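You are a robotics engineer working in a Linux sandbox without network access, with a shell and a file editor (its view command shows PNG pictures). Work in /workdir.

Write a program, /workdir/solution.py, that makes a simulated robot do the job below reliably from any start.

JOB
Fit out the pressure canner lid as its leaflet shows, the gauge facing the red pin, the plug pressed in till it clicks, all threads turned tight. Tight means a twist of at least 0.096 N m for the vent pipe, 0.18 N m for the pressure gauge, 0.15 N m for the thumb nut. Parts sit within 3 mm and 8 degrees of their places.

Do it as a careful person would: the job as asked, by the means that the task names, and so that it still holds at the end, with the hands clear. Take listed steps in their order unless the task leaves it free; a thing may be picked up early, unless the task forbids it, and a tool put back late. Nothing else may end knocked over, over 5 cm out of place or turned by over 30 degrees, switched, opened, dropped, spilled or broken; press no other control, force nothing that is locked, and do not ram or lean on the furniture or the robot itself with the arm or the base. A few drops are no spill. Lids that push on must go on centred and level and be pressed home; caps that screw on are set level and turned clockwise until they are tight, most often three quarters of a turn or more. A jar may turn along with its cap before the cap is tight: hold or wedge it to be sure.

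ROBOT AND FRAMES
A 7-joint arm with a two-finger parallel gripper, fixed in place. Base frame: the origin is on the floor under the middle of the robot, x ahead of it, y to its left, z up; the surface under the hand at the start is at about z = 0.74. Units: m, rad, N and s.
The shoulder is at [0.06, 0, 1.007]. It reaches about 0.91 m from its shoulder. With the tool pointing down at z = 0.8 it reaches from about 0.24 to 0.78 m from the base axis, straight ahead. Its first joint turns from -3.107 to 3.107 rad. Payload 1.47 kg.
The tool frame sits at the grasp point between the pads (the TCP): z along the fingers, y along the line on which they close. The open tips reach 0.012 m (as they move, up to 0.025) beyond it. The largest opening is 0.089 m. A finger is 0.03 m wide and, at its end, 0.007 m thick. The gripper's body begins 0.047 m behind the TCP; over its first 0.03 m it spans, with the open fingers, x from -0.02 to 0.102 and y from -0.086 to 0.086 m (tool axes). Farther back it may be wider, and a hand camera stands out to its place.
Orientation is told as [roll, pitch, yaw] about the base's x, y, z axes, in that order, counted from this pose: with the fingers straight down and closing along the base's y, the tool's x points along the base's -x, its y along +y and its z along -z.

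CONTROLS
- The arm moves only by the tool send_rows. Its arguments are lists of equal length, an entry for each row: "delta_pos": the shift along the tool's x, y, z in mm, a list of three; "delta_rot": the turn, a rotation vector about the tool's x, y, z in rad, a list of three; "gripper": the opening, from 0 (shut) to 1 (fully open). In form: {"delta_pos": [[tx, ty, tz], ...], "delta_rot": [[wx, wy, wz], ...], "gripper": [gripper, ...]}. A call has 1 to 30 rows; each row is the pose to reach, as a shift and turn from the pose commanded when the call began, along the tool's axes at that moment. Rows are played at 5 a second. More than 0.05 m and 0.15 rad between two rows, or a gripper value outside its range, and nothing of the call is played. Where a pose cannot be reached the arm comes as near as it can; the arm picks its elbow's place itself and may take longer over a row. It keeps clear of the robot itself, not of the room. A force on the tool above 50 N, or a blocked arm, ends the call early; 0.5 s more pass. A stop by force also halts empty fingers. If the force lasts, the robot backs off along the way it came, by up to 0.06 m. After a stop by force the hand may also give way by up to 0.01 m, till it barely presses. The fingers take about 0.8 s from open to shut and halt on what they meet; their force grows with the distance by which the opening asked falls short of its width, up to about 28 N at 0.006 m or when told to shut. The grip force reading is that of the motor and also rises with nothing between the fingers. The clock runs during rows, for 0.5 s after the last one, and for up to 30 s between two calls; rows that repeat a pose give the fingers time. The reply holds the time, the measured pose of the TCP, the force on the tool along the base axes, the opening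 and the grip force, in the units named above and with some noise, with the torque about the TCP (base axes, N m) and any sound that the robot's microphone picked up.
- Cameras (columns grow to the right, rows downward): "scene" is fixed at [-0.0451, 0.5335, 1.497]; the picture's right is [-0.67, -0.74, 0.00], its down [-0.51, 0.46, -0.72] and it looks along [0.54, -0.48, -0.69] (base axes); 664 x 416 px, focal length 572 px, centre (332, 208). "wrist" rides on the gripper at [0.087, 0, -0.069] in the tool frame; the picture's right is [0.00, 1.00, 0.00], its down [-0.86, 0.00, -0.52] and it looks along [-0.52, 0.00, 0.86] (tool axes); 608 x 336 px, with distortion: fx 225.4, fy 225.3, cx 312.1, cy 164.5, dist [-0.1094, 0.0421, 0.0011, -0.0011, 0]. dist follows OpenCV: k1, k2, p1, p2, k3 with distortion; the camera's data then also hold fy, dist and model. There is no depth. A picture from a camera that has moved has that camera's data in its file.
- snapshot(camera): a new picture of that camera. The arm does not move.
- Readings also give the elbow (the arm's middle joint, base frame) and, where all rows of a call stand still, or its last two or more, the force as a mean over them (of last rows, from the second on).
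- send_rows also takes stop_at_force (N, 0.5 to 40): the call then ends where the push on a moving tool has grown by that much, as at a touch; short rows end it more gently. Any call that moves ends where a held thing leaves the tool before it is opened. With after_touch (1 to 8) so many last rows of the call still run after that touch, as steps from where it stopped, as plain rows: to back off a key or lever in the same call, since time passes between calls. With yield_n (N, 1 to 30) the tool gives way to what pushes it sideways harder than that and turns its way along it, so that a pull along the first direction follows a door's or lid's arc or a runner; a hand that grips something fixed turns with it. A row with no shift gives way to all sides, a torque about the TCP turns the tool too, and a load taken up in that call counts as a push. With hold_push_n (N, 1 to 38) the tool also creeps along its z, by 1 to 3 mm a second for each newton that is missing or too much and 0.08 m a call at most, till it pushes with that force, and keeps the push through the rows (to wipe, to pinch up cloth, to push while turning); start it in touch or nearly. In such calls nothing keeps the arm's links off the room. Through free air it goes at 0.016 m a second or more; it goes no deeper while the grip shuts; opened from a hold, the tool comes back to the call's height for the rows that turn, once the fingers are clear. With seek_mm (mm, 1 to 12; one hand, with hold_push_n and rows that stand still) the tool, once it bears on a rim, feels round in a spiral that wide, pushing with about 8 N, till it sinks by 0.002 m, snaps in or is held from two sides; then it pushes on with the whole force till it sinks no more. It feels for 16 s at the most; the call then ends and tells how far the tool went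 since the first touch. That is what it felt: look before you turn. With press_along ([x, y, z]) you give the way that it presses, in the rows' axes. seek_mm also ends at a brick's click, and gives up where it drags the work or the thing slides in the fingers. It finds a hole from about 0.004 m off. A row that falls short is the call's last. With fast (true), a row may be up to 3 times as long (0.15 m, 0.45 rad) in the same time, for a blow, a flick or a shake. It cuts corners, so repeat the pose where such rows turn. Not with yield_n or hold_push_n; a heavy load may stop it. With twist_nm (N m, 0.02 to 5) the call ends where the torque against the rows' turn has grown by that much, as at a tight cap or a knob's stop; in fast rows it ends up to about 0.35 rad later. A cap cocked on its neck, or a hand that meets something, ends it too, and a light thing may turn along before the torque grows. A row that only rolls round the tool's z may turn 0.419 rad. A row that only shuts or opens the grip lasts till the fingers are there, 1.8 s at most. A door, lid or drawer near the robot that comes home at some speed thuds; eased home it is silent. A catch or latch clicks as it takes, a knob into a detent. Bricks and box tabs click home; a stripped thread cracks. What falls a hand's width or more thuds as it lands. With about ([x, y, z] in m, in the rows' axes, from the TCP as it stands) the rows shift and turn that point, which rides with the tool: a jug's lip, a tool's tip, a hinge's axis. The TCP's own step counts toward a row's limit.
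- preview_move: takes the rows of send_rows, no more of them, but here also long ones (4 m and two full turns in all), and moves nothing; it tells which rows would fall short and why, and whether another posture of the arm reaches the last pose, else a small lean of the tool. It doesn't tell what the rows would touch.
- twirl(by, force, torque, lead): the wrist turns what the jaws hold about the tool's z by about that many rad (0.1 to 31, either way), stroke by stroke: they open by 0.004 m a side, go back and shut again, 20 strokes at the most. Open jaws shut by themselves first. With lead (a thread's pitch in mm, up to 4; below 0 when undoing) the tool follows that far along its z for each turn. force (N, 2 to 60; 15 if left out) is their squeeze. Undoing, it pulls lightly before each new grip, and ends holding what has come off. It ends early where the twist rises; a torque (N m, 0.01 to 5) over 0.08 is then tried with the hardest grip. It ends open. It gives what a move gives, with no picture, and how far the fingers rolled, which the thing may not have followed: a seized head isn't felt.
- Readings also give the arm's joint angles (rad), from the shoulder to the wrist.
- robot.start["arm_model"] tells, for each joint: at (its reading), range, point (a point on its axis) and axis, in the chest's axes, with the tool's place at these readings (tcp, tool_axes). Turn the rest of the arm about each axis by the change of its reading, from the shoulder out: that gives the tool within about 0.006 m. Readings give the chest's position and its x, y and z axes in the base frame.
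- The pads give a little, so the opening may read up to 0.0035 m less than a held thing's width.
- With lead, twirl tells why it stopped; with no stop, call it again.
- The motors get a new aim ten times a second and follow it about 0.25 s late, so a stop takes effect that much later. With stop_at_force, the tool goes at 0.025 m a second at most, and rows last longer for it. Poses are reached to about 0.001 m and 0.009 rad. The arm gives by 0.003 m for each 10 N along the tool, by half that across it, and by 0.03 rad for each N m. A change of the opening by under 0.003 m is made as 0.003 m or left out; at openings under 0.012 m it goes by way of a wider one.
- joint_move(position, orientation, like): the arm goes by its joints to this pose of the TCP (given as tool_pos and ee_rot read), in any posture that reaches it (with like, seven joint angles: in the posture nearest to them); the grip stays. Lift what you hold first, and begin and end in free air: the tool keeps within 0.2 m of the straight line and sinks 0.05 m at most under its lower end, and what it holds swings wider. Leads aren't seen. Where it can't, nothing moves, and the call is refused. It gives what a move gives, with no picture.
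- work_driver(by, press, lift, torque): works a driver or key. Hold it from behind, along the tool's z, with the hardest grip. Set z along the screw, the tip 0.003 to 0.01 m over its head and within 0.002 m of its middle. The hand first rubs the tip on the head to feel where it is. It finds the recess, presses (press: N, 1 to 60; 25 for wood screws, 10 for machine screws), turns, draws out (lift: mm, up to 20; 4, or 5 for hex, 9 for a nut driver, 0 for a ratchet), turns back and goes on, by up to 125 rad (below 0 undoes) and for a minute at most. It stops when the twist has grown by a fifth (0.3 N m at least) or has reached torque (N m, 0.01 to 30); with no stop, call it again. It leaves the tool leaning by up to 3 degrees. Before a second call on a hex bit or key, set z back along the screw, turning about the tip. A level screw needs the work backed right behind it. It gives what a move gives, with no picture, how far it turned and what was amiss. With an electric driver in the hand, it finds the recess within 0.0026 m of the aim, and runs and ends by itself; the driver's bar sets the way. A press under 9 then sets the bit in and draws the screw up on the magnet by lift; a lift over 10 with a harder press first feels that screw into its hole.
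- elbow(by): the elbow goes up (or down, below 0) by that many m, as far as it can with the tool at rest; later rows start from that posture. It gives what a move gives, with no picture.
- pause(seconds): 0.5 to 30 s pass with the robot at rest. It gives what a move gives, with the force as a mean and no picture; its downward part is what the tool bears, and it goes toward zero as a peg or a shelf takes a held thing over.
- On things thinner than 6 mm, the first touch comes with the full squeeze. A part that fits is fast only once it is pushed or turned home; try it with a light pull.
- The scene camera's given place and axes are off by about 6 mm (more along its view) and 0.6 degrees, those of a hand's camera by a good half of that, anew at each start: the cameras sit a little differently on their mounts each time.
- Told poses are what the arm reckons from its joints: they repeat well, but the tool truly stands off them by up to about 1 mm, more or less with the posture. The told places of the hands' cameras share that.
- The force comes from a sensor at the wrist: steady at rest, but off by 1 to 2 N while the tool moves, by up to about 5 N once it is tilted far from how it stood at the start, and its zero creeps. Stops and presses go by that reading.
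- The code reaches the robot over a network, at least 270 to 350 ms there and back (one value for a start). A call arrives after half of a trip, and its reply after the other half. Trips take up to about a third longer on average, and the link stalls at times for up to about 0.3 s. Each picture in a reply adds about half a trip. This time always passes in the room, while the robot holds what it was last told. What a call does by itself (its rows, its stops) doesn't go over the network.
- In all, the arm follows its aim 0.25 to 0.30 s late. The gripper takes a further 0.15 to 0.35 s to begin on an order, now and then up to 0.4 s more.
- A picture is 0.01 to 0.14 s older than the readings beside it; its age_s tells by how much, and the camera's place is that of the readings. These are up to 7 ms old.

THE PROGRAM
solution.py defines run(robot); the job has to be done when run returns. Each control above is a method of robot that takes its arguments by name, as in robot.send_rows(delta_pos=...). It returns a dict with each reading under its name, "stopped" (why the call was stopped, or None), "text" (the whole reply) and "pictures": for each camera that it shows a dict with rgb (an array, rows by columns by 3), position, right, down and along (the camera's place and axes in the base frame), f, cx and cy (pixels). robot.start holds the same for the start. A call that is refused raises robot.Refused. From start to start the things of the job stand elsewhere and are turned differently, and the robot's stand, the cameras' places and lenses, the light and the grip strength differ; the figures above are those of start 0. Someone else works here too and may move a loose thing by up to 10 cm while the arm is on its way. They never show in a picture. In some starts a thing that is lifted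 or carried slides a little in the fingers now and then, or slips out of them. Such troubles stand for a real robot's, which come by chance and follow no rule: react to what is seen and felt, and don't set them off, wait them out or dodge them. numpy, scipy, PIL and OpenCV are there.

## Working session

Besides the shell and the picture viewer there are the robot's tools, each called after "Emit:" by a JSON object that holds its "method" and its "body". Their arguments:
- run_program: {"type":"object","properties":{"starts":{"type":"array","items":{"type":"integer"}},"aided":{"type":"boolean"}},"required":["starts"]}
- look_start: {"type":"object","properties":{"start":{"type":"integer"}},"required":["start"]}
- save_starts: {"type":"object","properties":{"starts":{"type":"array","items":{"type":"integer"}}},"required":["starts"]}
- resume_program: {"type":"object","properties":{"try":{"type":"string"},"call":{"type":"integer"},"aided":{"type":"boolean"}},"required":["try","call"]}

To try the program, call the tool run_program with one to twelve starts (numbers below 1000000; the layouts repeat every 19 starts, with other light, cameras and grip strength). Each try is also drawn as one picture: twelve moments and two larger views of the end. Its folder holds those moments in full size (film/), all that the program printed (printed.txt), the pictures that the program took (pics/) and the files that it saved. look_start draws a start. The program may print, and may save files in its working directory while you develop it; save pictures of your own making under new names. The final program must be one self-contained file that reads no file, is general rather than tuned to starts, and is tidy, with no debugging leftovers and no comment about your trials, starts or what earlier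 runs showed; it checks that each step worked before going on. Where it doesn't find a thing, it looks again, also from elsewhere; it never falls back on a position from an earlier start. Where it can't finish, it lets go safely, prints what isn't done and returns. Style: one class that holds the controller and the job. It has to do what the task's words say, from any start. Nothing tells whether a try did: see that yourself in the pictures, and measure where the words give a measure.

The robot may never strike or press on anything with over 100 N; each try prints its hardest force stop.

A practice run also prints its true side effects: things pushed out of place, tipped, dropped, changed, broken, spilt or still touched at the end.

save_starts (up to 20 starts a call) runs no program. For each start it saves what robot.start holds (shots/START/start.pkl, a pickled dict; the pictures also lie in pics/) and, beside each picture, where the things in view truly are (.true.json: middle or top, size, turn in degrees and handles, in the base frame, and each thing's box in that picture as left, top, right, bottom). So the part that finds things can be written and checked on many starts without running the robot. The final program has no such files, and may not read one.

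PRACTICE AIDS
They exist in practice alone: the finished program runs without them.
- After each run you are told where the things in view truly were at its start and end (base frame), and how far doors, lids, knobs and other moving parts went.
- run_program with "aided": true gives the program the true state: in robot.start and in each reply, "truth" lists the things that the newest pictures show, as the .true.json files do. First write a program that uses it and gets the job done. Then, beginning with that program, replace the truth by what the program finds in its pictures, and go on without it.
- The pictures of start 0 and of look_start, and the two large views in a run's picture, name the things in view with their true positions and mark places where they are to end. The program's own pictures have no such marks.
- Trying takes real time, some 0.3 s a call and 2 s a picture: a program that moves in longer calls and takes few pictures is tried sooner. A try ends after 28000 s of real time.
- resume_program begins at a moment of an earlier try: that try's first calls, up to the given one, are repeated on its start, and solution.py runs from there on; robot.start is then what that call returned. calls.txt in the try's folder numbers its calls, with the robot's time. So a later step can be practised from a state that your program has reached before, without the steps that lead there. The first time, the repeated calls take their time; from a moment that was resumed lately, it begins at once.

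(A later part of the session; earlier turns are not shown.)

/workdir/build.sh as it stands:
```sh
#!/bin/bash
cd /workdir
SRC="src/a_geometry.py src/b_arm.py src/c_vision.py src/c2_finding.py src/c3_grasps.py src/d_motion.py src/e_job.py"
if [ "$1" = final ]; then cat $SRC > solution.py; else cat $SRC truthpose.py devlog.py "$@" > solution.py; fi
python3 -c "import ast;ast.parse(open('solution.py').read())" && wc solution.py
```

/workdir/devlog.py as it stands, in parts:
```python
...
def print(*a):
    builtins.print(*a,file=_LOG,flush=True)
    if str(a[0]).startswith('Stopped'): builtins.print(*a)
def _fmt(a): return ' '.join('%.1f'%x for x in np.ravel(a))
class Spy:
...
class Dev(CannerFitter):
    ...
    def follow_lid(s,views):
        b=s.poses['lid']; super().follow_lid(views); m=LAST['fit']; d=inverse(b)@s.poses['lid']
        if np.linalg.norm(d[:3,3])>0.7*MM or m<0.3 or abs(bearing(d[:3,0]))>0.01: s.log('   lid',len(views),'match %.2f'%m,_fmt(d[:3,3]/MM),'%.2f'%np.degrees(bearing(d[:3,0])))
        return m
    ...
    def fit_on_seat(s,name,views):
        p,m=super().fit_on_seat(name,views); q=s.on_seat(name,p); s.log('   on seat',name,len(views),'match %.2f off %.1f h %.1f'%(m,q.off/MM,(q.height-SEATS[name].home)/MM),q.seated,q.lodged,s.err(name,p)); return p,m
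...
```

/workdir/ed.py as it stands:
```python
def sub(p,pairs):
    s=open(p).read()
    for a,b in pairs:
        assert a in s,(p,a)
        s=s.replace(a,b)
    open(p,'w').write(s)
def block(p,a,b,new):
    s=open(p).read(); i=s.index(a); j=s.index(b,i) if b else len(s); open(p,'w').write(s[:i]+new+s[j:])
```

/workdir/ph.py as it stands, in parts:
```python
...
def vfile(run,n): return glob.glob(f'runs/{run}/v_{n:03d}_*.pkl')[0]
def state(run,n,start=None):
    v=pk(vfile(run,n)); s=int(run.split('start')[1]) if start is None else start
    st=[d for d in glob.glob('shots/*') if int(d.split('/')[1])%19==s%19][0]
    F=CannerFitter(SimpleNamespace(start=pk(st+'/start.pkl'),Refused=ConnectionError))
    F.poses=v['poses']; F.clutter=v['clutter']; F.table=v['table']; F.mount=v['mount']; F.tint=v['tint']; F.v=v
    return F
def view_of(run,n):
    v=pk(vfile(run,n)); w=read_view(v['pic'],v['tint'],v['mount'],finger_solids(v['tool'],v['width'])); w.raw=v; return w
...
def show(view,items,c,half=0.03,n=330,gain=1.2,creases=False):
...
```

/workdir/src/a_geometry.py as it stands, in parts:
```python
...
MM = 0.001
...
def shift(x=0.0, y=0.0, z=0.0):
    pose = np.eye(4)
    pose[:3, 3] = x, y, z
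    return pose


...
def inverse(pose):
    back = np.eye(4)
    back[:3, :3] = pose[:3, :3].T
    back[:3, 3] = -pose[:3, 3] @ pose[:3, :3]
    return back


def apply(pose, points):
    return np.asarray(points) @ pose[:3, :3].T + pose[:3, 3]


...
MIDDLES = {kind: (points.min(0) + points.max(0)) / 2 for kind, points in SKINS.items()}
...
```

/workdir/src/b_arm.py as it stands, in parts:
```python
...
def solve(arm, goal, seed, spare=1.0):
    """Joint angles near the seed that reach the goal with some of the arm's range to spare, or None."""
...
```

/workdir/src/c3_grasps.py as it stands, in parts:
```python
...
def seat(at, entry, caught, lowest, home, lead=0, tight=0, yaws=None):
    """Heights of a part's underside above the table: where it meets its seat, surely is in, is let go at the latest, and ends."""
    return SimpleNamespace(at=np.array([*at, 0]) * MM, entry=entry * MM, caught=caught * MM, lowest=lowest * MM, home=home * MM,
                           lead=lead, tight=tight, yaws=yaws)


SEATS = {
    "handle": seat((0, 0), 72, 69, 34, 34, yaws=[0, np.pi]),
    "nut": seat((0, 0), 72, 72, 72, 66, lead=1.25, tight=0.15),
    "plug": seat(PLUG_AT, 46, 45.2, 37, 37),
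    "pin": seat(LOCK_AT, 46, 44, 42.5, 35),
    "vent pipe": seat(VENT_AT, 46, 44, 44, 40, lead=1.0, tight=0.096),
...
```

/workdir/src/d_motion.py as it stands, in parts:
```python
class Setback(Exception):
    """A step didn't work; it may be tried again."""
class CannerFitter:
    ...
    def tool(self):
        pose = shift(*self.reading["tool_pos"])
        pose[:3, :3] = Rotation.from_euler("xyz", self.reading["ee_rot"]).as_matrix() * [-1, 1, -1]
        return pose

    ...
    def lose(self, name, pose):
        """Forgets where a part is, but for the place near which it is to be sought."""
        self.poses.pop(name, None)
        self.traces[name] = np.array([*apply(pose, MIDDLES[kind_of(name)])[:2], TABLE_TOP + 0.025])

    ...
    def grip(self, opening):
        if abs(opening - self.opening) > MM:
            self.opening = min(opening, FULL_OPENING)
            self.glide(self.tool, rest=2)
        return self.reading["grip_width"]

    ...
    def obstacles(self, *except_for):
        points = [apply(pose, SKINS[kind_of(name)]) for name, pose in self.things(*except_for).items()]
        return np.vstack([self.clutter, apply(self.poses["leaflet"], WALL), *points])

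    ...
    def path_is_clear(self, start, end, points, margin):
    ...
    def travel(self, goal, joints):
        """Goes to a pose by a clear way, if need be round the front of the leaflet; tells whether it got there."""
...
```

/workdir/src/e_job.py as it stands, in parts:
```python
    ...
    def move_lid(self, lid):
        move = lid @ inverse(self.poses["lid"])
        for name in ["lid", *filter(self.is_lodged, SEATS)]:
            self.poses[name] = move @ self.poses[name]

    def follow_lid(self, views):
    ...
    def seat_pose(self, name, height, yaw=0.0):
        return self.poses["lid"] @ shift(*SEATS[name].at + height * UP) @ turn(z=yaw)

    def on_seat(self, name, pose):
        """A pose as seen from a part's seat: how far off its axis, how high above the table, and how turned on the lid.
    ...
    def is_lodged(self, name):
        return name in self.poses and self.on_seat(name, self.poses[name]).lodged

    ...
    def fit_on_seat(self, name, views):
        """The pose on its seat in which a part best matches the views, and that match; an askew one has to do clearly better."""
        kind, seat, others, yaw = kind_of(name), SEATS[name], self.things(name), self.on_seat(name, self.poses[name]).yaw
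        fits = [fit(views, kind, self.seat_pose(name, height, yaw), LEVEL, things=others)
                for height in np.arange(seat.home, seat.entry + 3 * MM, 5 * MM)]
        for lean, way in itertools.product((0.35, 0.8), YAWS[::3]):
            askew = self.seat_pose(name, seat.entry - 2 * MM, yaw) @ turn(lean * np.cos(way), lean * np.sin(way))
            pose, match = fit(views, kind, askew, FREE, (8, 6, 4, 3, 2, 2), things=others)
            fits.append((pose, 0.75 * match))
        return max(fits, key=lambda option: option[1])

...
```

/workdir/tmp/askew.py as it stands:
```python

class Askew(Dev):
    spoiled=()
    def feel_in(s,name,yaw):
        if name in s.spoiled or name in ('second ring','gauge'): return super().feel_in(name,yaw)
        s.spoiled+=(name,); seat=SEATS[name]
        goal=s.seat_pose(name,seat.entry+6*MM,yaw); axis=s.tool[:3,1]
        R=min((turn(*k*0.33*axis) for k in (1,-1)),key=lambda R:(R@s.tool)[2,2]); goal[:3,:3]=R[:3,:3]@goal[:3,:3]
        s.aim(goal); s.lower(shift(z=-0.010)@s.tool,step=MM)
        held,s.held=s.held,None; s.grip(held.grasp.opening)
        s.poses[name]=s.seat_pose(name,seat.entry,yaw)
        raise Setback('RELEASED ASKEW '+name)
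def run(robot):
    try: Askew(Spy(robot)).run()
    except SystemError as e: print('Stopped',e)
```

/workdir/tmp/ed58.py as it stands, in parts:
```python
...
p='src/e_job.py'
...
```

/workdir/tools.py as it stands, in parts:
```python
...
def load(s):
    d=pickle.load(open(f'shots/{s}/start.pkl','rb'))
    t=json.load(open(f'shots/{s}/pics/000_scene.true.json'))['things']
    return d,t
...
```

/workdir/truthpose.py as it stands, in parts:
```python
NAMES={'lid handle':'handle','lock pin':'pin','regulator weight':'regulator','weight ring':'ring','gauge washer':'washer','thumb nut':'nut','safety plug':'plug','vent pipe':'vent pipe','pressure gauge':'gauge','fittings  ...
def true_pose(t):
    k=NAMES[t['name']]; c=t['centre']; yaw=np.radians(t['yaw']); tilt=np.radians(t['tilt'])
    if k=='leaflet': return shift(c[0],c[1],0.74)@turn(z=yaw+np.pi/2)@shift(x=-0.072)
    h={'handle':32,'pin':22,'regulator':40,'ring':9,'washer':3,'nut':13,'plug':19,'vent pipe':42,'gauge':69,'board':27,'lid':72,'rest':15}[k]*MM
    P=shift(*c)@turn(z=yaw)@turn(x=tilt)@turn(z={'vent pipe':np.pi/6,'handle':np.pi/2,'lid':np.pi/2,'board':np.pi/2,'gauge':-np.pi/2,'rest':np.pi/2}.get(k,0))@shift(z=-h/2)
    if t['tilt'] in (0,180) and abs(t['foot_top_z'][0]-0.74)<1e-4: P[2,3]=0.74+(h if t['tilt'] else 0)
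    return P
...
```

```bash
cd /workdir && grep -c "lid wasn't" runs/0[34]*/log.txt runs/04[67]*/printed.txt | grep -v ':0'; echo; grep -h '   lid ' runs/03[1-9]*/log.txt runs/04[0-5]*/log.txt | awk '{print $7, $0}' | sort -n | head -30 | cut -c1-100; ls runs/049_start160/v_12[0-5]* runs/049_start169/v_15[0-9]* runs/049_start169/v_16[01]*
```

```text
runs/049_start158/log.txt:3
runs/049_start160/log.txt:1
runs/049_start169/log.txt:2

0.28 [335 t=809 p62]    lid 1 match 0.28 0.0 1.4 0.0 0.03
0.36 [306 t=794 p52]    lid 1 match 0.36 0.4 1.7 0.0 0.66
0.37 [224 t=588 p46]    lid 1 match 0.37 0.5 0.9 0.0 0.22
0.37 [299 t=750 p56]    lid 2 match 0.37 -1.5 2.9 -0.5 -0.73
0.38 [237 t=602 p46]    lid 1 match 0.38 -0.2 -0.9 0.0 0.23
0.38 [249 t=630 p47]    lid 1 match 0.38 -0.3 1.9 0.0 -0.41
0.39 [228 t=602 p46]    lid 1 match 0.39 -0.4 0.3 0.0 0.64
0.39 [269 t=780 p49]    lid 2 match 0.39 -1.2 0.1 0.0 -0.38
0.40 [431 t=1166 p75]    lid 1 match 0.40 -1.1 -1.9 0.0 -0.09
0.41 [256 t=693 p50]    lid 1 match 0.41 1.0 1.0 0.0 0.48
0.41 [275 t=692 p53]    lid 1 match 0.41 1.3 0.9 0.0 0.00
0.41 [351 t=840 p63]    lid 1 match 0.41 -0.4 -1.1 0.0 -0.27
0.42 [254 t=632 p50]    lid 1 match 0.42 0.6 -1.0 0.0 0.06
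0.42 [333 t=922 p62]    lid 1 match 0.42 0.3 -0.9 0.0 0.02
0.42 [370 t=987 p65]    lid 2 match 0.42 -0.7 0.7 0.2 -0.42
0.43 [244 t=634 p47]    lid 1 match 0.43 1.1 -0.6 0.0 -0.69
0.43 [270 t=678 p47]    lid 1 match 0.43 0.6 -0.4 0.0 -0.21
0.43 [289 t=739 p57]    lid 1 match 0.43 0.5 -0.5 0.0 0.30
0.43 [292 t=762 p51]    lid 1 match 0.43 -1.4 0.2 0.0 -1.10
0.43 [294 t=838 p55]    lid 2 match 0.43 -0.7 0.1 -0.2 -0.23
0.43 [550 t=1419 p103]    lid 1 match 0.43 0.7 -0.2 0.0 0.07
0.44 [310 t=854 p61]    lid 1 match 0.44 -0.7 0.2 0.0 -0.04
0.44 [553 t=1452 p92]    lid 2 match 0.44 -0.5 -0.9 -0.0 -0.01
0.44 [578 t=1426 p101]    lid 1 match 0.44 0.2 -0.3 0.0 0.63
0.44 [627 t=1592 p108]    lid 2 match 0.44 -1.0 0.1 0.0 0.18
0.45 [256 t=676 p47]    lid 1 match 0.45 -0.7 -0.1 0.0 0.11
0.45 [400 t=1098 p70]    lid 1 match 0.45 0.9 1.7 0.0 -0.14
0.45 [454 t=1149 p82]    lid 1 match 0.45 -0.8 -0.1 0.0 0.05
0.45 [468 t=1254 p88]    lid 2 match 0.45 0.3 0.3 -0.8 0.47
0.46 [166 t=484 p34]    lid 2 match 0.46 -1.6 -0.0 0.0 0.57
runs/049_start160/v_120_pick_gauge.pkl
runs/049_start160/v_121_hover_gauge.pkl
runs/049_start160/v_122_hover_gauge.pkl
runs/049_start160/v_123_sight_gauge.pkl
runs/049_start160/v_124_sight_gauge.pkl
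runs/049_start160/v_125_sight_gauge.pkl
runs/049_start169/v_150_pick_first_ring.pkl
runs/049_start169/v_151_hover_first_ring.pkl
runs/049_start169/v_152_probe.pkl
runs/049_start169/v_153_sight_second_ring.pkl
runs/049_start169/v_154_sight_second_ring.pkl
runs/049_start169/v_155_sight_second_ring.pkl
runs/049_start169/v_156_pick_second_ring.pkl
runs/049_start169/v_157_hover_second_ring.pkl
runs/049_start169/v_158_hover_second_ring.pkl
runs/049_start169/v_159_hover_second_ring.pkl
runs/049_start169/v_160_sight_second_ring.pkl
runs/049_start169/v_161_sight_second_ring.pkl
```

```bash
cd /workdir && cat > tmp/orth.py <<'E'
import glob,pickle,numpy as np
def e(f):
    P=pickle.load(open(f,'rb'))['poses']; return max(np.abs(p[:3,:3]@p[:3,:3].T-np.eye(3)).max() for p in P.values())
fs=sorted(glob.glob('runs/049_start169/v_*.pkl')); last=0
for f in fs[:165]:
    x=e(f)
    if x>1.5*last: print(f.split('/')[-1],'%.1e'%x,end=' | '); last=x
print()
for d in sorted(glob.glob('runs/04[0-5]_start*')):
    fs=sorted(glob.glob(d+'/v_*.pkl'))
    if fs: print(d[5:],'%.0e'%e(fs[-1]),end=' | ')
E
python3 tmp/orth.py
```

```text
v_000_survey.pkl 1.9e-19 | v_004_survey.pkl 4.4e-16 | v_012_sight_handle.pkl 8.9e-16 | v_019_inspect_handle.pkl 3.2e-15 | v_021_sight_handle.pkl 9.1e-15 | v_072_inspect_handle.pkl 2.7e-14 | v_074_sight_nut.pkl 8.2e-14 | v_079_inspect_nut.pkl 2.4e-13 | v_081_inspect_nut.pkl 7.3e-13 | v_082_inspect_nut.pkl 2.2e-12 | v_084_sight_plug.pkl 6.6e-12 | v_089_inspect_plug.pkl 2.0e-11 | v_091_inspect_plug.pkl 5.9e-11 | v_093_pick_plug.pkl 1.8e-10 | v_095_inspect_plug.pkl 5.3e-10 | v_097_sight_pin.pkl 1.6e-09 | v_102_inspect_pin.pkl 4.8e-09 | v_104_inspect_pin.pkl 1.4e-08 | v_106_sight_vent_pipe.pkl 4.3e-08 | v_115_inspect_vent_pipe.pkl 1.3e-07 | v_117_inspect_vent_pipe.pkl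 3.9e-07 | v_119_sight_vent_pipe.pkl 1.2e-06 | v_131_hover_vent_pipe.pkl 3.5e-06 | v_132_inspect_vent_pipe.pkl 1.1e-05 | v_134_sight_regulator.pkl 3.2e-05 | v_139_inspect_regulator.pkl 9.5e-05 | v_141_inspect_regulator.pkl 2.8e-04 | v_143_pick_regulator.pkl 8.5e-04 | v_145_inspect_regulator.pkl 2.6e-03 | v_147_sight_first_ring.pkl 7.7e-03 | v_152_probe.pkl 2.3e-02 | v_153_sight_second_ring.pkl 6.7e-02 | v_158_hover_second_ring.pkl 1.9e-01 | v_160_sight_second_ring.pkl 3.4e-01 | 
040_start143 9e-05 | 040_start144 7e-06 | 040_start145 6e-06 | 040_start146 2e-15 | 040_start147 5e-13 | 040_start148 2e-06 | 041_start146 5e-06 | 041_start147 1e-05 | 042_start146 4e-15 | 043_start149 7e-06 | 043_start150 2e-06 | 043_start151 2e-05 | 043_start152 8e-06 | 043_start153 1e-07 | 043_start154 1e-05 | 044_start153 4e-06 | 045_start155 1e-05 | 045_start156 1e-06 | 045_start157 2e-05 | 045_start158 4e-06 | 045_start159 8e-06 | 045_start160 2e-06 | 
```

```bash
cd /workdir && cat > tmp/ed59.py <<'E'
from ed import *
p='src/e_job.py'
sub(p,[
('''        for name in ["lid", *filter(self.is_lodged, SEATS)]:
            self.poses[name] = move @ self.poses[name]
''','''        self.poses.update({name: move @ self.poses[name] for name in SEATS if self.is_lodged(name)}, lid=lid)
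'''),
])
sub('devlog.py',[('s.n>300','s.n>400')])
E
PYTHONPATH=. python3 tmp/ed59.py; grep -n "inverse(" src/*.py | wc -l; grep -n 'passed\|above 50\|blocked' runs/049_start158/log.txt | cut -c1-200; ./build.sh tmp/askew.py
```

```text
26
58:   [270] t=728 send_rows z 71.5 w 19.6 F 0.2 0.1 0.1 M [-0.02, 0.0, 0.0] | stopped in row 5: the force on the tool passed its limit at  |  
  1808  11647 100000 solution.py
```

Emit:
{"method": "run_program", "body": {"starts": [158,161,166], "aided": true}}

```text
start 158: the program ran to its end; ended at 2288 s after 928 calls; force stops 0; side effects: none; picture: runs/050_start158/film.png
truly, at the start (base frame, m): lid handle middle [0.597, 0.345, 0.756], turned -10.0 degrees; lock pin middle [0.313, -0.039, 0.751], turned -79.0 degrees; regulator weight middle [0.472, 0.261, 0.76], turned 3.0 degrees; weight ring middle [0.534, 0.253, 0.744], turned -172.0 degrees; weight ring middle [0.486, 0.333, 0.744], turned -85.0 degrees; gauge washer middle [0.373, 0.273, 0.756], turned -62.0 degrees; thumb nut middle [0.336, 0.345, 0.746], turned 48.0 degrees; safety plug middle [0.604, -0.128, 0.749], turned -32.0 degrees; vent pipe middle [0.487, -0.081, 0.75], turned -103.0 degrees; pressure gauge middle [0.311, -0.115, 0.76], turned -133.0 degrees; pressure canner lid middle [0.485, 0.06, 0.776], turned -90.0 degrees; canner lid leaflet middle [0.724, 0.06, 0.883], turned -90.0 degrees; washer rest middle [0.373, 0.273, 0.747], turned -62.0 degrees; fittings board middle [0.449, -0.131, 0.753], turned -83.0 degrees; short rail middle [0.517, 0.39, 0.762], turned -90.0 degrees; long rail middle [0.38, 0.39, 0.762], turned -90.0 degrees
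truly, at the end (base frame, m): lid handle middle [0.484, 0.062, 0.79], turned -91.0 degrees; lock pin middle [0.414, 0.062, 0.786], turned -51.0 degrees; regulator weight middle [0.447, -0.004, 0.82], turned 7.0 degrees; weight ring middle [0.448, -0.003, 0.811], turned 136.0 degrees; weight ring middle [0.447, -0.004, 0.82], turned -84.0 degrees; thumb nut middle [0.484, 0.062, 0.812], turned -148.0 degrees; safety plug middle [0.445, 0.128, 0.787], turned 50.0 degrees; pressure gauge middle [0.55, 0.063, 0.823], turned -89.0 degrees; canner lid leaflet middle [0.724, 0.06, 0.883], turned -90.0 degrees; pressure canner lid middle [0.484, 0.062, 0.776], turned -89.0 degrees; fittings board middle [0.449, -0.131, 0.753], turned -83.0 degrees; washer rest middle [0.373, 0.273, 0.747], turned -62.0 degrees; short rail middle [0.517, 0.39, 0.762], turned -90.0 degrees; short rail middle [0.608, 0.39, 0.762], turned -90.0 degrees; long rail middle [0.38, 0.39, 0.762], turned -90.0 degrees; long rail middle [0.562, 0.435, 0.762], turned -90.0 degrees

start 161: the program ran to its end; ended at 2029 s after 832 calls; force stops 0; side effects: none; picture: runs/050_start161/film.png
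truly, at the start (base frame, m): lid handle middle [0.201, 0.697, 0.756], turned -145.0 degrees; lock pin middle [0.39, 0.25, 0.751], turned -153.0 degrees; regulator weight middle [0.274, 0.771, 0.76], turned 151.0 degrees; weight ring middle [0.214, 0.632, 0.744], turned -37.0 degrees; weight ring middle [0.277, 0.652, 0.744], turned -54.0 degrees; gauge washer middle [0.08, 0.447, 0.756], turned -52.0 degrees; thumb nut middle [0.116, 0.607, 0.746], turned -47.0 degrees; safety plug middle [0.287, 0.209, 0.749], turned 33.0 degrees; vent pipe middle [0.255, 0.273, 0.75], turned 138.0 degrees; pressure gauge middle [0.438, 0.233, 0.768], turned 105.0 degrees; long rail middle [0.028, 0.58, 0.762], turned -45.0 degrees; long rail middle [-0.004, 0.612, 0.762], turned -45.0 degrees; washer rest middle [0.08, 0.447, 0.747], turned -52.0 degrees; short rail middle [0.125, 0.677, 0.762], turned -45.0 degrees; towel holder middle [-0.06, 0.788, 0.749], turned -45.0 degrees; long rail middle [0.125, 0.74, 0.762], turned -45.0 degrees
truly, at the end (base frame, m): lid handle middle [0.333, 0.419, 0.79], turned 134.0 degrees; lock pin middle [0.282, 0.369, 0.786], turned -144.0 degrees; regulator weight middle [0.351, 0.344, 0.82], turned 79.0 degrees; weight ring middle [0.352, 0.344, 0.82], turned -120.0 degrees; weight ring middle [0.351, 0.344, 0.811], turned -74.0 degrees; thumb nut middle [0.332, 0.418, 0.812], turned 127.0 degrees; safety plug middle [0.259, 0.439, 0.787], turned -100.0 degrees; vent pipe middle [0.351, 0.344, 0.801], turned -125.0 degrees; pressure gauge middle [0.38, 0.464, 0.823], turned -45.0 degrees; canner lid leaflet middle [0.504, 0.59, 0.883], turned -45.0 degrees; pressure canner lid middle [0.332, 0.418, 0.776], turned -46.0 degrees;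 fittings board middle [0.505, 0.282, 0.753], turned -44.0 degrees; washer rest middle [0.08, 0.447, 0.747], turned -52.0 degrees; short rail middle [0.125, 0.677, 0.762], turned -45.0 degrees; short rail middle [0.189, 0.741, 0.762], turned -45.0 degrees; long rail middle [0.028, 0.58, 0.762], turned -45.0 degrees

start 166: the program ran to its end; ended at 1641 s after 647 calls; force stops 0; side effects: none; picture: runs/050_start166/film.png
truly, at the start (base frame, m): lid handle middle [0.175, 0.393, 0.756], turned 138.0 degrees; lock pin middle [0.457, 0.128, 0.751], turned -148.0 degrees; regulator weight middle [0.397, 0.723, 0.76], turned -157.0 degrees; weight ring middle [0.391, 0.612, 0.744], turned -50.0 degrees; weight ring middle [0.327, 0.549, 0.744], turned 133.0 degrees; gauge washer middle [0.278, 0.493, 0.756], turned -50.0 degrees; thumb nut middle [0.213, 0.514, 0.746], turned 144.0 degrees; safety plug middle [0.476, 0.08, 0.749], turned 60.0 degrees; vent pipe middle [0.566, 0.188, 0.755], turned -171.0 degrees; pressure gauge middle [0.717, 0.329, 0.75], turned 10.0 degrees; pressure canner lid middle [0.442, 0.385, 0.776], turned -45.0 degrees; fittings board middle [0.586, 0.269, 0.753], turned -44.0 degrees; canner lid leaflet middle [0.595, 0.565, 0.883], turned -44.0 degrees; washer rest middle [0.278, 0.493, 0.747], turned -50.0 degrees
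truly, at the end (base frame, m): lid handle middle [0.442, 0.386, 0.79], turned 136.0 degrees; lock pin middle [0.392, 0.336, 0.786], turned -103.0 degrees; regulator weight middle [0.461, 0.313, 0.82], turned 131.0 degrees; weight ring middle [0.461, 0.314, 0.811], turned -70.0 degrees; weight ring middle [0.461, 0.314, 0.82], turned 91.0 degrees; thumb nut middle [0.442, 0.387, 0.812], turned -39.0 degrees; safety plug middle [0.368, 0.406, 0.787], turned 137.0 degrees; pressure gauge middle [0.488, 0.433, 0.823], turned -45.0 degrees; canner lid leaflet middle [0.595, 0.565, 0.883], turned -44.0 degrees; pressure canner lid middle [0.442, 0.387, 0.776], turned -45.0 degrees; fittings board middle [0.586, 0.269, 0.753], turned -44.0 degrees; washer rest middle [0.278, 0.493, 0.747], turned -50.0 degrees; short rail middle [0.231, 0.641, 0.762], turned -45.0 degrees; short rail middle [0.296, 0.706, 0.762], turned -45.0 degrees; long rail middle [0.134, 0.544, 0.762], turned -45.0 degrees; long rail middle [0.231, 0.705, 0.762], turned -45.0 degrees
```

```bash
cd /workdir && f(){ echo "=== $1"; grep 'Trying\|inspect\|probe\|DONE\|NOT FOUND\|engages False\|DRAG\|\*\*\*\|passed its' runs/050_start$1/log.txt | grep -v 'on seat' | sed 's/ q .*//; s/deg//; s/ yaw.*//; s/ at .* tilt/ tilt/' | cut -c1-100; }; f 158; f 161; f 166; sed -n 50,66p runs/049_start158/log.txt | cut -c1-220
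```

```text
=== 158
Trying again: RELEASED ASKEW handle.
[76 t=154 p21] inspect handle 4 33.2 tilt 19 err 0.3 0.8 0.4 1
[112 t=222 p25] inspect handle 2 0.4 tilt 0 err -0.0 2.1 0.4 0
[112 t=222 p25] DONE handle tilt 0 err -0.0 2.1 0.4 0
Trying again: the nut slipped out of the fingers.
[165 t=331 p37] hold nut shift 0.0 -0.0 0.0 tilt 0 err -0.1 0.5 1.8 37 ******
Trying again: RELEASED ASKEW nut.
[188 t=373 p41] inspect nut ABSENT
[217 t=428 p49] hold nut shift -0.0 0.0 -0.0 tilt 1 err 0.5 3.3 1.8 3 ******
[229 t=454 p49]    engages False 3 F 0.0 -0.2 -0.6
[241 t=478 p49]    engages False 3 F -0.1 -0.1 -0.5
[252 t=498 p49]    engages False 3 F -0.2 0.1 -0.7
[290 t=784 p52] inspect nut 2 0.4 tilt 0 err 0.8 1.3 0.9 0
[290 t=784 p52] DONE nut tilt 0 err 0.8 1.3 0.9 0
Trying again: RELEASED ASKEW plug.
[336 t=876 p61] inspect plug 4 2.6 tilt 0 err 0.6 2.8 -0.8 21 ******
[348 t=901 p63] hold plug shift -0.1 -0.1 -0.1 tilt 0 err 0.8 1.9 -1.1 22 ******
[383 t=978 p66] inspect plug 2 -0.0 tilt 0 err -0.0 1.1 -0.3 0
[383 t=978 p66] DONE plug tilt 0 err -0.0 1.1 -0.3 0
Trying again: RELEASED ASKEW pin.
[416 t=1041 p73] inspect pin 2 -0.3 tilt 0 err 0.1 1.0 0.0 0
[422 t=1051 p75] inspect pin 2 0.2 tilt 0 err 0.4 0.9 0.1 0
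[422 t=1051 p75] DONE pin tilt 0 err 0.4 0.9 0.1 0
Trying again: RELEASED ASKEW vent pipe.
[492 t=1191 p88] inspect vent pipe ABSENT
Trying again: the fingers missed the vent pipe.
[599 t=1526 p107] inspect vent pipe 2 -0.7 tilt 0 err 0.6 0.8 -0.3 0
[599 t=1526 p107] DONE vent pipe tilt 0 err 0.6 0.8 -0.3 0
Trying again: RELEASED ASKEW regulator.
[640 t=1602 p116] inspect regulator 4 15.5 tilt 20 err 0.0 1.3 0.5 1
[665 t=1656 p120] inspect regulator 2 0.1 tilt 0 err 0.9 1.3 0.2 0
[665 t=1656 p120] DONE regulator tilt 0 err 0.9 1.3 0.2 0
Trying again: RELEASED ASKEW first ring.
[700 t=1730 p126] probe first ring 0.3
[700 t=1730 p126] DONE first ring 
[729 t=1791 p131] DONE second ring 
Trying again: RELEASED ASKEW washer.
[767 t=1869 p137] probe washer 0.3
[767 t=1869 p137] DONE washer 
[927 t=2285 p158] probe gauge 0.2
[927 t=2285 p158] DONE gauge tilt 0 err 1.6 1.7 0.8 0
=== 161
Trying again: RELEASED ASKEW handle.
[75 t=143 p21] inspect handle 4 33.3 tilt 18 err -0.7 -0.0 0.6 1
[100 t=193 p25] inspect handle 2 0.5 tilt 0 err -0.6 -0.1 0.7 0
[100 t=193 p25] DONE handle tilt 0 err -0.6 -0.1 0.7 0
Trying again: RELEASED ASKEW nut.
[137 t=269 p32] inspect nut 2 6.1 tilt 0 err -0.8 -0.5 0.8 0
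[162 t=472 p35] inspect nut 2 0.7 tilt 0 err -0.8 -0.9 1.1 0
[162 t=472 p35] DONE nut tilt 0 err -0.8 -0.9 1.1 0
Trying again: RELEASED ASKEW plug.
[202 t=546 p44] inspect plug 4 2.7 tilt 0 err 0.1 -1.1 -0.6 19 ******
[214 t=570 p46] hold plug shift 0.0 -0.1 0.0 tilt 0 err -0.3 -2.2 -0.6 19 ******
[258 t=664 p51] inspect plug ABSENT
[267 t=681 p54] search plug 0.16 3 match 0.11 NOT FOUND
[348 t=834 p72] inspect plug 2 0.1 tilt 0 err -0.0 -0.8 -0.0 0
[348 t=834 p72] DONE plug tilt 0 err -0.0 -0.8 -0.0 0
Trying again: RELEASED ASKEW pin.
[384 t=906 p79] inspect pin 2 0.3 tilt 0 err -0.0 -0.0 0.6 0
[390 t=915 p81] inspect pin 2 0.1 tilt 0 err 0.1 -0.0 0.4 0
[390 t=915 p81] DONE pin tilt 0 err 0.1 -0.0 0.4 0
Trying again: RELEASED ASKEW vent pipe.
[435 t=1004 p90] inspect vent pipe ABSENT
[524 t=1308 p105] inspect vent pipe 2 0.0 tilt 0 err -0.8 -0.7 0.0 0
[524 t=1308 p105] DONE vent pipe tilt 0 err -0.8 -0.7 0.0 0
Trying again: RELEASED ASKEW regulator.
[568 t=1390 p114] inspect regulator 4 14.7 tilt 19 err -0.2 -0.7 0.7 0
[594 t=1446 p118] inspect regulator 2 0.5 tilt 0 err -0.8 -0.3 0.7 0
[594 t=1446 p118] DONE regulator tilt 0 err -0.8 -0.3 0.7 0
Trying again: RELEASED ASKEW first ring.
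[631 t=1527 p124] probe first ring 0.0
[631 t=1527 p124] DONE first ring 
[658 t=1582 p129] DONE second ring 
Trying again: RELEASED ASKEW washer.
[694 t=1656 p135] probe washer 0.2
[694 t=1656 p135] DONE washer 
[831 t=2026 p152] probe gauge 0.2
[831 t=2026 p152] DONE gauge tilt 0 err -0.9 -0.2 0.7 0
=== 166
     leaflet tilt 0 err 2.0 2.9 0.0 0 ******
Trying again: RELEASED ASKEW handle.
[73 t=142 p19] inspect handle 2 0.7 tilt 0 err 0.5 0.9 1.0 0
[79 t=153 p21] inspect handle 2 0.5 tilt 0 err 0.4 0.8 0.8 0
[79 t=153 p21] DONE handle tilt 0 err 0.4 0.8 0.8 0
Trying again: RELEASED ASKEW nut.
[115 t=224 p28] inspect nut 2 6.0 tilt 0 err -0.0 1.1 0.3 0
[140 t=420 p31] inspect nut 2 0.7 tilt 0 err 0.0 1.2 0.8 0
[140 t=420 p31] DONE nut tilt 0 err 0.0 1.2 0.8 0
Trying again: RELEASED ASKEW plug.
[174 t=483 p38] inspect plug 2 1.4 tilt 0 err 0.7 0.9 0.3 0
[193 t=524 p41] inspect plug 2 0.4 tilt 0 err -0.3 0.8 -0.5 0
[193 t=524 p41] DONE plug tilt 0 err -0.3 0.8 -0.5 0
Trying again: RELEASED ASKEW pin.
[229 t=597 p48] inspect pin 2 0.2 tilt 0 err 0.7 0.5 0.1 0
[235 t=607 p50] inspect pin 2 0.4 tilt 0 err 0.7 0.4 0.4 0
[235 t=607 p50] DONE pin tilt 0 err 0.7 0.4 0.4 0
Trying again: RELEASED ASKEW vent pipe.
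[276 t=687 p59] inspect vent pipe ABSENT
[338 t=922 p70] inspect vent pipe 2 0.9 tilt 0 err 0.4 0.5 0.3 0
[338 t=922 p70] DONE vent pipe tilt 0 err 0.4 0.5 0.3 0
Trying again: RELEASED ASKEW regulator.
[376 t=992 p77] inspect regulator 2 0.7 tilt 0 err 0.7 0.5 0.1 0
[382 t=1002 p79] inspect regulator 2 0.4 tilt 0 err 0.3 0.3 0.4 0
[382 t=1002 p79] DONE regulator tilt 0 err 0.3 0.3 0.4 0
Trying again: RELEASED ASKEW first ring.
[417 t=1078 p85] probe first ring 0.2
[417 t=1078 p85] DONE first ring 
[445 t=1134 p90] DONE second ring 
Trying again: RELEASED ASKEW washer.
[482 t=1208 p96] probe washer 0.4
[482 t=1208 p96] DONE washer 
[646 t=1639 p117] probe gauge 0.2
[646 t=1639 p117] DONE gauge tilt 0 err -0.3 1.2 0.5 0
[252 t=690 p52]    on seat plug 4 match 0.53 off 3.4 h 2.8 False True at -37.3 69.1 49.3 tilt 0 err 0.9 2.3 -0.7 22deg ******
[252 t=690 p52] inspect plug 4 2.8 at -37.3 69.1 49.3 tilt 0 err 0.9 2.3 -0.7 22deg ******
[252 t=690 p52] plan plug 0>0 1.2s cost 2.70 way (0, 0) at 0.0 0.0 -3.0 pick 0 c0.38 place 0 c1.56 q 0.3 0.1 0.0 2.5 0.0 0.6 0.1
[261 t=711 p53] picked plug width 21.1 match 0.33
[264 t=714 p54] hold plug shift -0.1 -0.1 -0.1 at -38.6 65.7 70.8 tilt 1 err 0.5 1.9 -0.2 21deg ******
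[267 t=721 p54]    lowered: part at -37.5 66.3 43.6 F -0.6 0.5 0.2 aim 1: 0.21
   [268] t=724 send_rows z 75.0 w 21.1 F -1.9 3.1 4.1 M [0.11, 0.02, -0.01] |  |  
   [269] t=726 send_rows z 74.5 w 21.1 F -7.7 -0.2 17.1 M [0.05, 0.11, -0.03] |  |  
   [270] t=728 send_rows z 71.5 w 19.6 F 0.2 0.1 0.1 M [-0.02, 0.0, 0.0] | stopped in row 5: the force on the tool passed its limit at  |  
   [271] t=731 send_rows z 71.4 w 19.6 F -14.2 -4.8 31.6 M [-0.19, 0.34, -0.02] |  |  
   [272] t=734 send_rows z 71.4 w 19.6 F -12.7 -3.7 34.2 M [-0.14, 0.34, -0.05] |  |  
   [273] t=736 send_rows z 71.4 w 19.6 F -11.1 -2.2 36.5 M [-0.19, 0.33, -0.06] |  |  
   [274] t=739 send_rows z 71.4 w 19.6 F -9.6 -2.8 37.7 M [-0.24, 0.26, 0.01] |  |  
   [275] t=742 send_rows z 71.2 w 19.6 F 2.6 0.1 1.8 M [-0.01, -0.07, 0.01] |  |  
[281 t=752 p55]    lid 1 match 0.60 -2.1 0.3 0.0 0.36
[283 t=756 p55]    lowered short by 3.7
   [284] t=759 send_rows z 81.6 w 0.0 F -3.2 -0.7 10.3 M [-0.06, 0.09, 0.0] |  |  
```

```bash
cd /workdir && cat > tmp/insp2.py <<'E'
from ph import *
import ph,re,sys
rec=[]
_fit=fit
def fit2(*a,**k):
    r=_fit(*a,**k); rec.append((len(a[3]),r)); return r
ph.fit=fit2
ims=[]
for run,ns in (('050_start158',range(57,61)),('050_start161',range(40,44)),('049_start158',range(48,52)),('049_start169',range(89,93)),('050_start161',range(47,51)),('050_start166',range(36,38))):
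    name='plug'; F=state(run,ns[0]); views=[view_of(run,n) for n in ns]; print(run,[vfile(run,n).split('/')[-1][2:12] for n in ns])
    F.follow_lid(views); rec.clear(); F.fit_on_seat(name,views)
    T=[true_pose(t) for v in views for t in v.raw['truth'] if NAMES.get(t['name'])==name][0]
    print('  true',(inverse(F.seat_pose(name,0))@T)[:3,3]/MM,'axis',T[:3,2])
    for k in (4,6):
        for p,m in sorted((r for kk,r in rec if kk==k),key=lambda r:-r[1])[:2 if k==4 else 5]:
            print('  ',k,'%.2f'%m,(inverse(F.seat_pose(name,0))@p)[:3,3]/MM,'axis',p[:3,2])
    p=max((r for kk,r in rec if kk==6),key=lambda r:r[1])[0]
    ims.append(np.hstack([show(v,[(name,p)],apply(T,MIDDLES[name]),half=0.022,n=230,gain=1.8) for v in (views*2)[:4]]))
cv2.imwrite('tmp/plugs.png',np.vstack([np.hstack(ims[i:i+2]) for i in (0,2,4)]))
E
OMP_NUM_THREADS=1 PYTHONPATH=$PYTHONPATH:. python3 tmp/insp2.py; awk '/ASKEW plug/{f=1} f' runs/050_start161/log.txt | grep -v ' plan ' | head -42 | cut -c1-150
```

```text
050_start158 ['057_inspec', '058_inspec', '059_inspec', '060_inspec']
  true [-1.715  3.624 41.075] axis [ 0.163 -0.319  0.934]
   4 0.52 [ 0.462  3.341 39.653] axis [0. 0. 1.]
   4 0.52 [ 0.438  3.352 39.601] axis [0. 0. 1.]
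   6 0.65 [-1.057 -0.215 40.578] axis [0.13  0.284 0.95 ]
   6 0.65 [-0.231 -0.725 40.759] axis [0.065 0.325 0.944]
   6 0.64 [ 0.206 -0.759 40.772] axis [0.03  0.329 0.944]
   6 0.63 [ 0.576 -0.207 40.564] axis [-0.002  0.288  0.958]
   6 0.60 [-0.763 -1.999 41.579] axis [0.12  0.425 0.897]
050_start161 ['040_inspec', '041_inspec', '042_inspec', '043_inspec']
  true [-3.338  0.61  40.835] axis [0.325 0.011 0.946]
   4 0.56 [-1.822 -2.341 39.695] axis [0. 0. 1.]
   4 0.56 [-1.844 -2.365 39.613] axis [0. 0. 1.]
   6 0.70 [-0.373  1.104 40.645] axis [ 0.115 -0.268  0.957]
   6 0.69 [ 0.231  1.072 40.822] axis [ 0.081 -0.298  0.951]
   6 0.69 [ 0.622  0.717 40.806] axis [ 0.038 -0.302  0.953]
   6 0.68 [ 0.548  0.185 40.619] axis [ 0.013 -0.27   0.963]
   6 0.63 [-1.769  0.47  40.154] axis [ 0.157 -0.158  0.975]
049_start158 ['048_inspec', '049_inspec', '050_inspec', '051_inspec']
  true [-1.863  4.072 41.14 ] axis [ 0.182 -0.328  0.927]
   4 0.53 [ 0.723  3.285 39.803] axis [0. 0. 1.]
   4 0.53 [ 0.722  3.303 39.743] axis [0. 0. 1.]
   6 0.65 [-0.087 -0.78  40.895] axis [0.082 0.332 0.94 ]
   6 0.64 [-0.718 -0.224 40.651] axis [0.128 0.288 0.949]
   6 0.64 [ 0.52  -0.699 40.847] axis [0.035 0.327 0.944]
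   6 0.63 [ 0.777 -0.233 40.637] axis [0.013 0.289 0.957]
   6 0.62 [-0.553 -2.195 41.701] axis [0.124 0.443 0.888]
049_start169 ['089_inspec', '090_inspec', '091_inspec', '092_inspec']
  true [-2.606  3.128 40.852] axis [ 0.117 -0.304  0.946]
   4 0.61 [-2.885  1.135 39.597] axis [0. 0. 1.]
   4 0.61 [-2.866  1.126 39.58 ] axis [0. 0. 1.]
   6 0.71 [ 0.913  0.293 40.756] axis [-0.295  0.068  0.953]
   6 0.71 [ 0.511 -0.107 40.618] axis [-0.265  0.098  0.959]
   6 0.70 [ 0.945  0.901 40.745] axis [-0.299  0.02   0.954]
   6 0.69 [ 0.212  1.34  40.341] axis [-0.244 -0.016  0.97 ]
   6 0.66 [-0.898 -0.601 40.097] axis [-0.153  0.136  0.979]
050_start161 ['047_inspec', '048_inspec', '049_inspec', '050_inspec']
  true [194.672  89.601   3.159] axis [ 0.156 -0.804  0.574]
   4 0.08 [-0.135 -0.4   44.338] axis [0. 0. 1.]
   4 0.06 [-3.676 -2.51  38.401] axis [0. 0. 1.]
   6 0.16 [ 2.16   0.653 43.519] axis [-0.361 -0.61   0.705]
   6 0.14 [ 1.249  0.207 44.528] axis [-0.231 -0.224  0.947]
   6 0.14 [ 1.156  0.769 44.395] axis [-0.146 -0.32   0.936]
   6 0.14 [ 1.13   1.999 42.914] axis [ 0.159 -0.692  0.704]
   6 0.12 [ 0.508  1.467 44.08 ] axis [ 0.063 -0.338  0.939]
050_start166 ['036_inspec', '037_inspec']
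  true [-1.556  0.135 38.075] axis [0. 0. 1.]
   4 0.72 [-0.406  0.241 38.376] axis [0. 0. 1.]
   4 0.72 [-0.404  0.246 38.423] axis [0. 0. 1.]
   6 0.70 [-3.301  1.048 38.874] axis [0.199 0.117 0.973]
   6 0.69 [-2.825 -0.652 38.999] axis [0.09  0.183 0.979]
   6 0.68 [ 0.411 -1.836 38.901] axis [-0.147  0.065  0.987]
   6 0.68 [-2.151  2.106 38.601] axis [ 0.189 -0.005  0.982]
   6 0.67 [ 1.616  1.733 38.931] axis [-0.025 -0.196  0.98 ]
Trying again: RELEASED ASKEW plug.
[196 t=538 p42]    on seat plug 2 match 0.61 off 3.0 h 2.9 False True at -39.8 63.4 49.4 tilt 0 err 0.1 -1.1 -0.5 19deg ******
[202 t=546 p44]    on seat plug 4 match 0.56 off 3.0 h 2.7 False True at -39.8 63.5 49.2 tilt 0 err 0.1 -1.1 -0.6 19deg ******
[202 t=546 p44] inspect plug 4 2.7 at -39.8 63.5 49.2 tilt 0 err 0.1 -1.1 -0.6 19deg ******
[211 t=568 p45] picked plug width 20.8 match 0.60
[214 t=570 p46] hold plug shift 0.0 -0.1 0.0 at -38.7 65.1 69.3 tilt 0 err -0.3 -2.2 -0.6 19deg ******
[220 t=584 p46]    lowered: part at -38.0 66.2 44.6 F -0.3 -0.7 0.2 aim 4: 0.29
   [221] t=587 send_rows z 81.0 w 20.8 F -1.1 -5.2 11.0 M [-0.02, 0.0, 0.0] |  |  
   [222] t=590 send_rows z 81.0 w 20.8 F -3.1 -7.4 18.4 M [-0.06, 0.05, 0.0] |  |  
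   [223] t=593 send_rows z 80.9 w 20.8 F -3.5 -10.3 25.7 M [-0.12, 0.03, -0.01] |  |  
   [224] t=595 send_rows z 80.7 w 20.8 F -3.3 -10.5 30.0 M [-0.1, 0.06, 0.0] |  |  
   [225] t=598 send_rows z 80.3 w 20.5 F -4.6 -10.0 34.6 M [-0.07, 0.14, 0.01] |  |  
   [226] t=601 send_rows z 79.4 w 20.5 F -4.2 -11.6 37.5 M [-0.04, 0.13, 0.03] |  |  
   [227] t=604 send_rows z 71.2 w 19.7 F -6.1 -10.5 37.1 M [-0.33, -0.04, -0.01] |  |  
   [228] t=606 send_rows z 71.8 w 19.7 F 2.1 2.9 1.6 M [0.15, -0.02, 0.0] |  |  
[234 t=616 p47]    lid 1 match 0.58 -1.4 -0.9 0.0 0.27
   [237] t=624 send_rows z 70.7 w 0.0 F -2.4 -5.4 11.1 M [-0.02, 0.04, 0.0] |  |  
   [238] t=627 send_rows z 70.7 w 0.0 F -2.6 -5.9 17.7 M [-0.13, 0.09, 0.0] |  |  
   [239] t=629 send_rows z 70.6 w 0.0 F -4.3 -8.0 25.1 M [-0.18, 0.15, -0.02] |  |  
   [240] t=632 send_rows z 70.6 w 0.0 F -3.8 -9.7 30.3 M [-0.25, 0.19, 0.02] |  |  
   [241] t=635 send_rows z 70.7 w 0.0 F -4.0 -7.9 33.7 M [-0.26, 0.18, -0.01] |  |  
   [242] t=637 send_rows z 70.7 w 0.0 F -3.5 -9.1 37.1 M [-0.29, 0.18, 0.01] |  |  
   [243] t=640 send_rows z 70.7 w 0.0 F -2.8 -7.9 37.6 M [-0.26, 0.17, 0.01] |  |  
   [244] t=643 send_rows z 70.5 w 0.0 F -0.3 -0.4 0.7 M [0.02, -0.03, 0.0] |  |  
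[252 t=655 p49]    on seat plug 2 match 0.14 off 2.2 h 7.0 False True at -42.5 65.1 50.7 tilt 45 err -77.2 -197.5 42.0 10deg ******
[258 t=664 p51]    on seat plug 4 match 0.12 off 2.2 h 6.5 False True at -42.4 64.9 50.3 tilt 45 err -77.1 -197.5 41.6 10deg ******
[258 t=664 p51] inspect plug ABSENT
[267 t=681 p54] search plug 0.16 3 match 0.11 NOT FOUND
[297 t=723 p64] search plug 0.42 10 match 0.51 at 151.4 149.5 8.1 tilt 55 err -1.0 -0.3 -0.5 0deg
[308 t=750 p67] search plug 0.06 3 match 0.47 at 151.3 149.6 8.7 tilt 55 err -1.1 -0.2 0.1 0deg
[316 t=771 p68] picked plug width 18.9 match 0.48
[320 t=777 p69] hold plug shift 0.1 0.0 0.1 at -38.1 65.2 69.0 tilt 0 err -0.2 -0.3 1.4 1deg
[325 t=788 p69]    lowered: part at -37.5 65.9 39.3 F 0.4 0.4 1.3 aim 2: 0.10
   [326] t=791 send_rows z 78.5 w 19.7 F -0.7 -0.3 9.7 M [0.04, -0.04, -0.04] |  |  
   [327] t=794 send_rows z 78.7 w 19.7 F 1.3 2.1 1.3 M [0.14, -0.09, -0.07] |  |  
   [337] t=814 send_rows z 81.6 w 0.0 F -0.9 -2.1 8.9 M [-0.06, 0.01, -0.01] |  |  
   [338] t=816 send_rows z 81.3 w 0.0 F -2.5 -6.2 18.0 M [-0.19, 0.07, -0.01] |  |  
   [339] t=819 send_rows z 80.6 w 0.0 F -4.9 -10.8 26.9 M [-0.24, 0.09, -0.02] |  | snap 
   [340] t=822 send_rows z 80.7 w 0.0 F 0.1 -0.6 0.3 M [0.05, 0.03, 0.0] |  |  
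[348 t=834 p72]    on seat plug 2 match 0.64 off 0.3 h 0.1 True True at -38.1 66.1 46.6 tilt 0 err -0.0 -0.8 -0.0 0deg
[348 t=834 p72] inspect plug 2 0.1 at -38.1 66.1 46.6 tilt 0 err -0.0 -0.8 -0.0 0deg
[348 t=834 p72] DONE plug at -38.1 66.1 46.6 tilt 0 err -0.0 -0.8 -0.0 0deg yaw -90.5 
```

View /workdir/tmp/plugs.png

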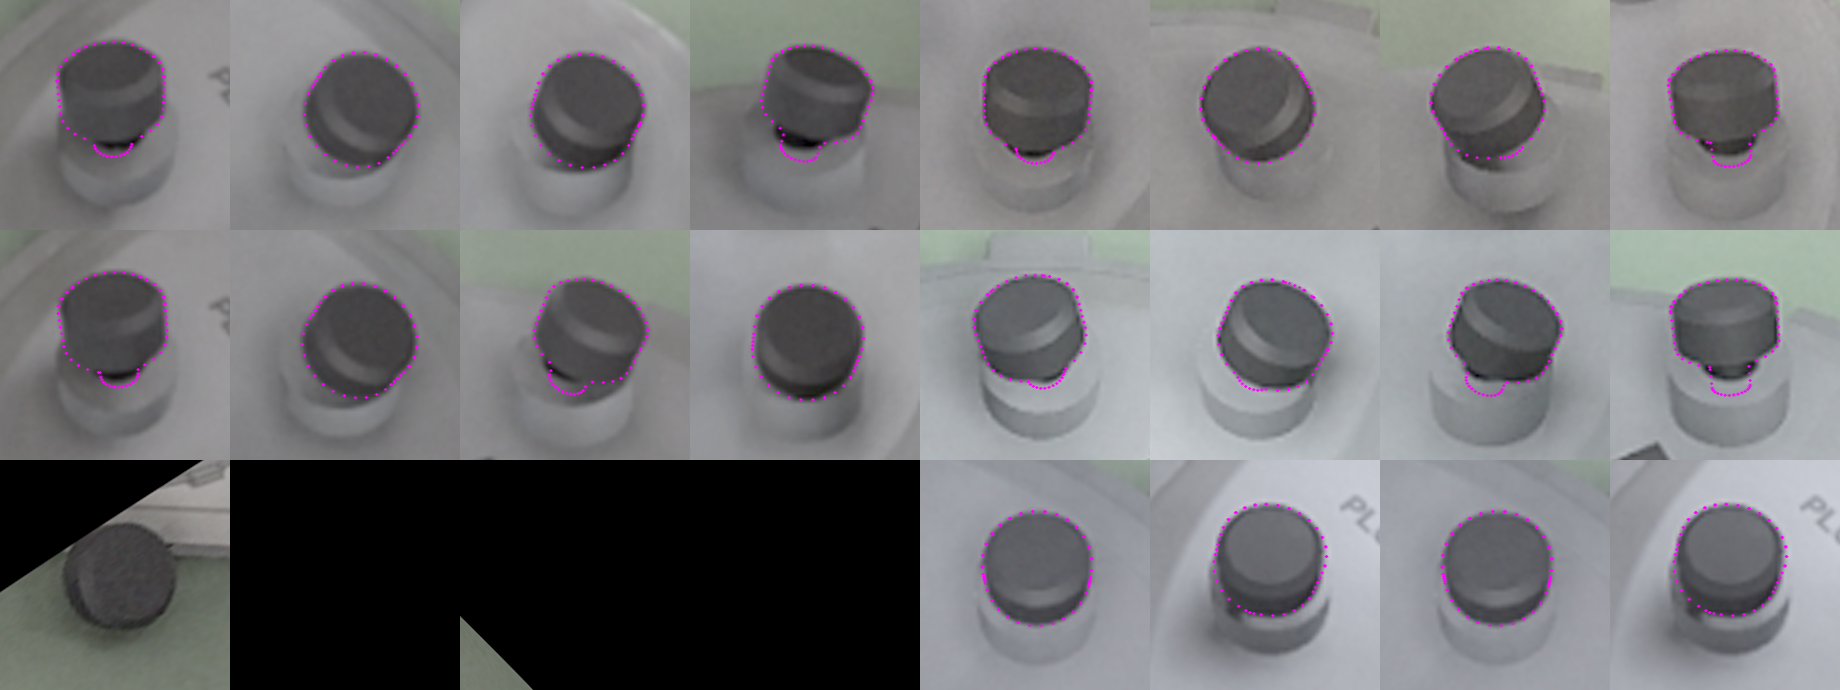

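```bash
cd /workdir && cat > tmp/ed60.py <<'E'
from ed import *
p='src/e_job.py'
sub(p,[
('''                for height in np.arange(seat.home, seat.entry + 3 * MM, 5 * MM)]
        for lean, way''','''                for height in np.arange(seat.home, seat.entry + 3 * MM, 5 * MM)]
        fits = [(pose, match) for pose, match in fits if self.on_seat(name, pose).seated]
        for lean, way'''),
])
E
PYTHONPATH=. python3 tmp/ed60.py
cat > tmp/drop.py <<'E'

class Drop(Dev):
    spoiled=()
    def insert(s,name,stance):
        if name in s.spoiled: return super().insert(name,stance)
        s.spoiled+=(name,); rng=np.random.default_rng(int(s.reading['time']*10))
        part=(s.tool@s.held.pose)[:3,3]; seat=s.seat_pose(name,0)[:3,3]; share=rng.uniform(0.3,0.9)
        for up in (0.01,0.03,0.05,0.07):
            goal=shift(*share*(seat-part)[:2],up)@s.tool; q=solve(s.arm,goal,s.joints,spare=0)
            if q is not None and s.path_is_clear(q,q,s.obstacles(),8*MM) and s.travel(goal,q): break
        held,s.held=s.held,None; pose=s.tool@held.pose; s.grip(held.grasp.opening); s.lose(name,pose)
        raise Setback('DROPPED '+name+' at '+_fmt((inverse(s.poses['lid'])@pose)[:3,3]/MM))
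def run(robot):
    try: Drop(Spy(robot)).run()
    except SystemError as e: print('Stopped',e)
E
./build.sh tmp/drop.py
```

```text
  1809  11664 100217 solution.py
```

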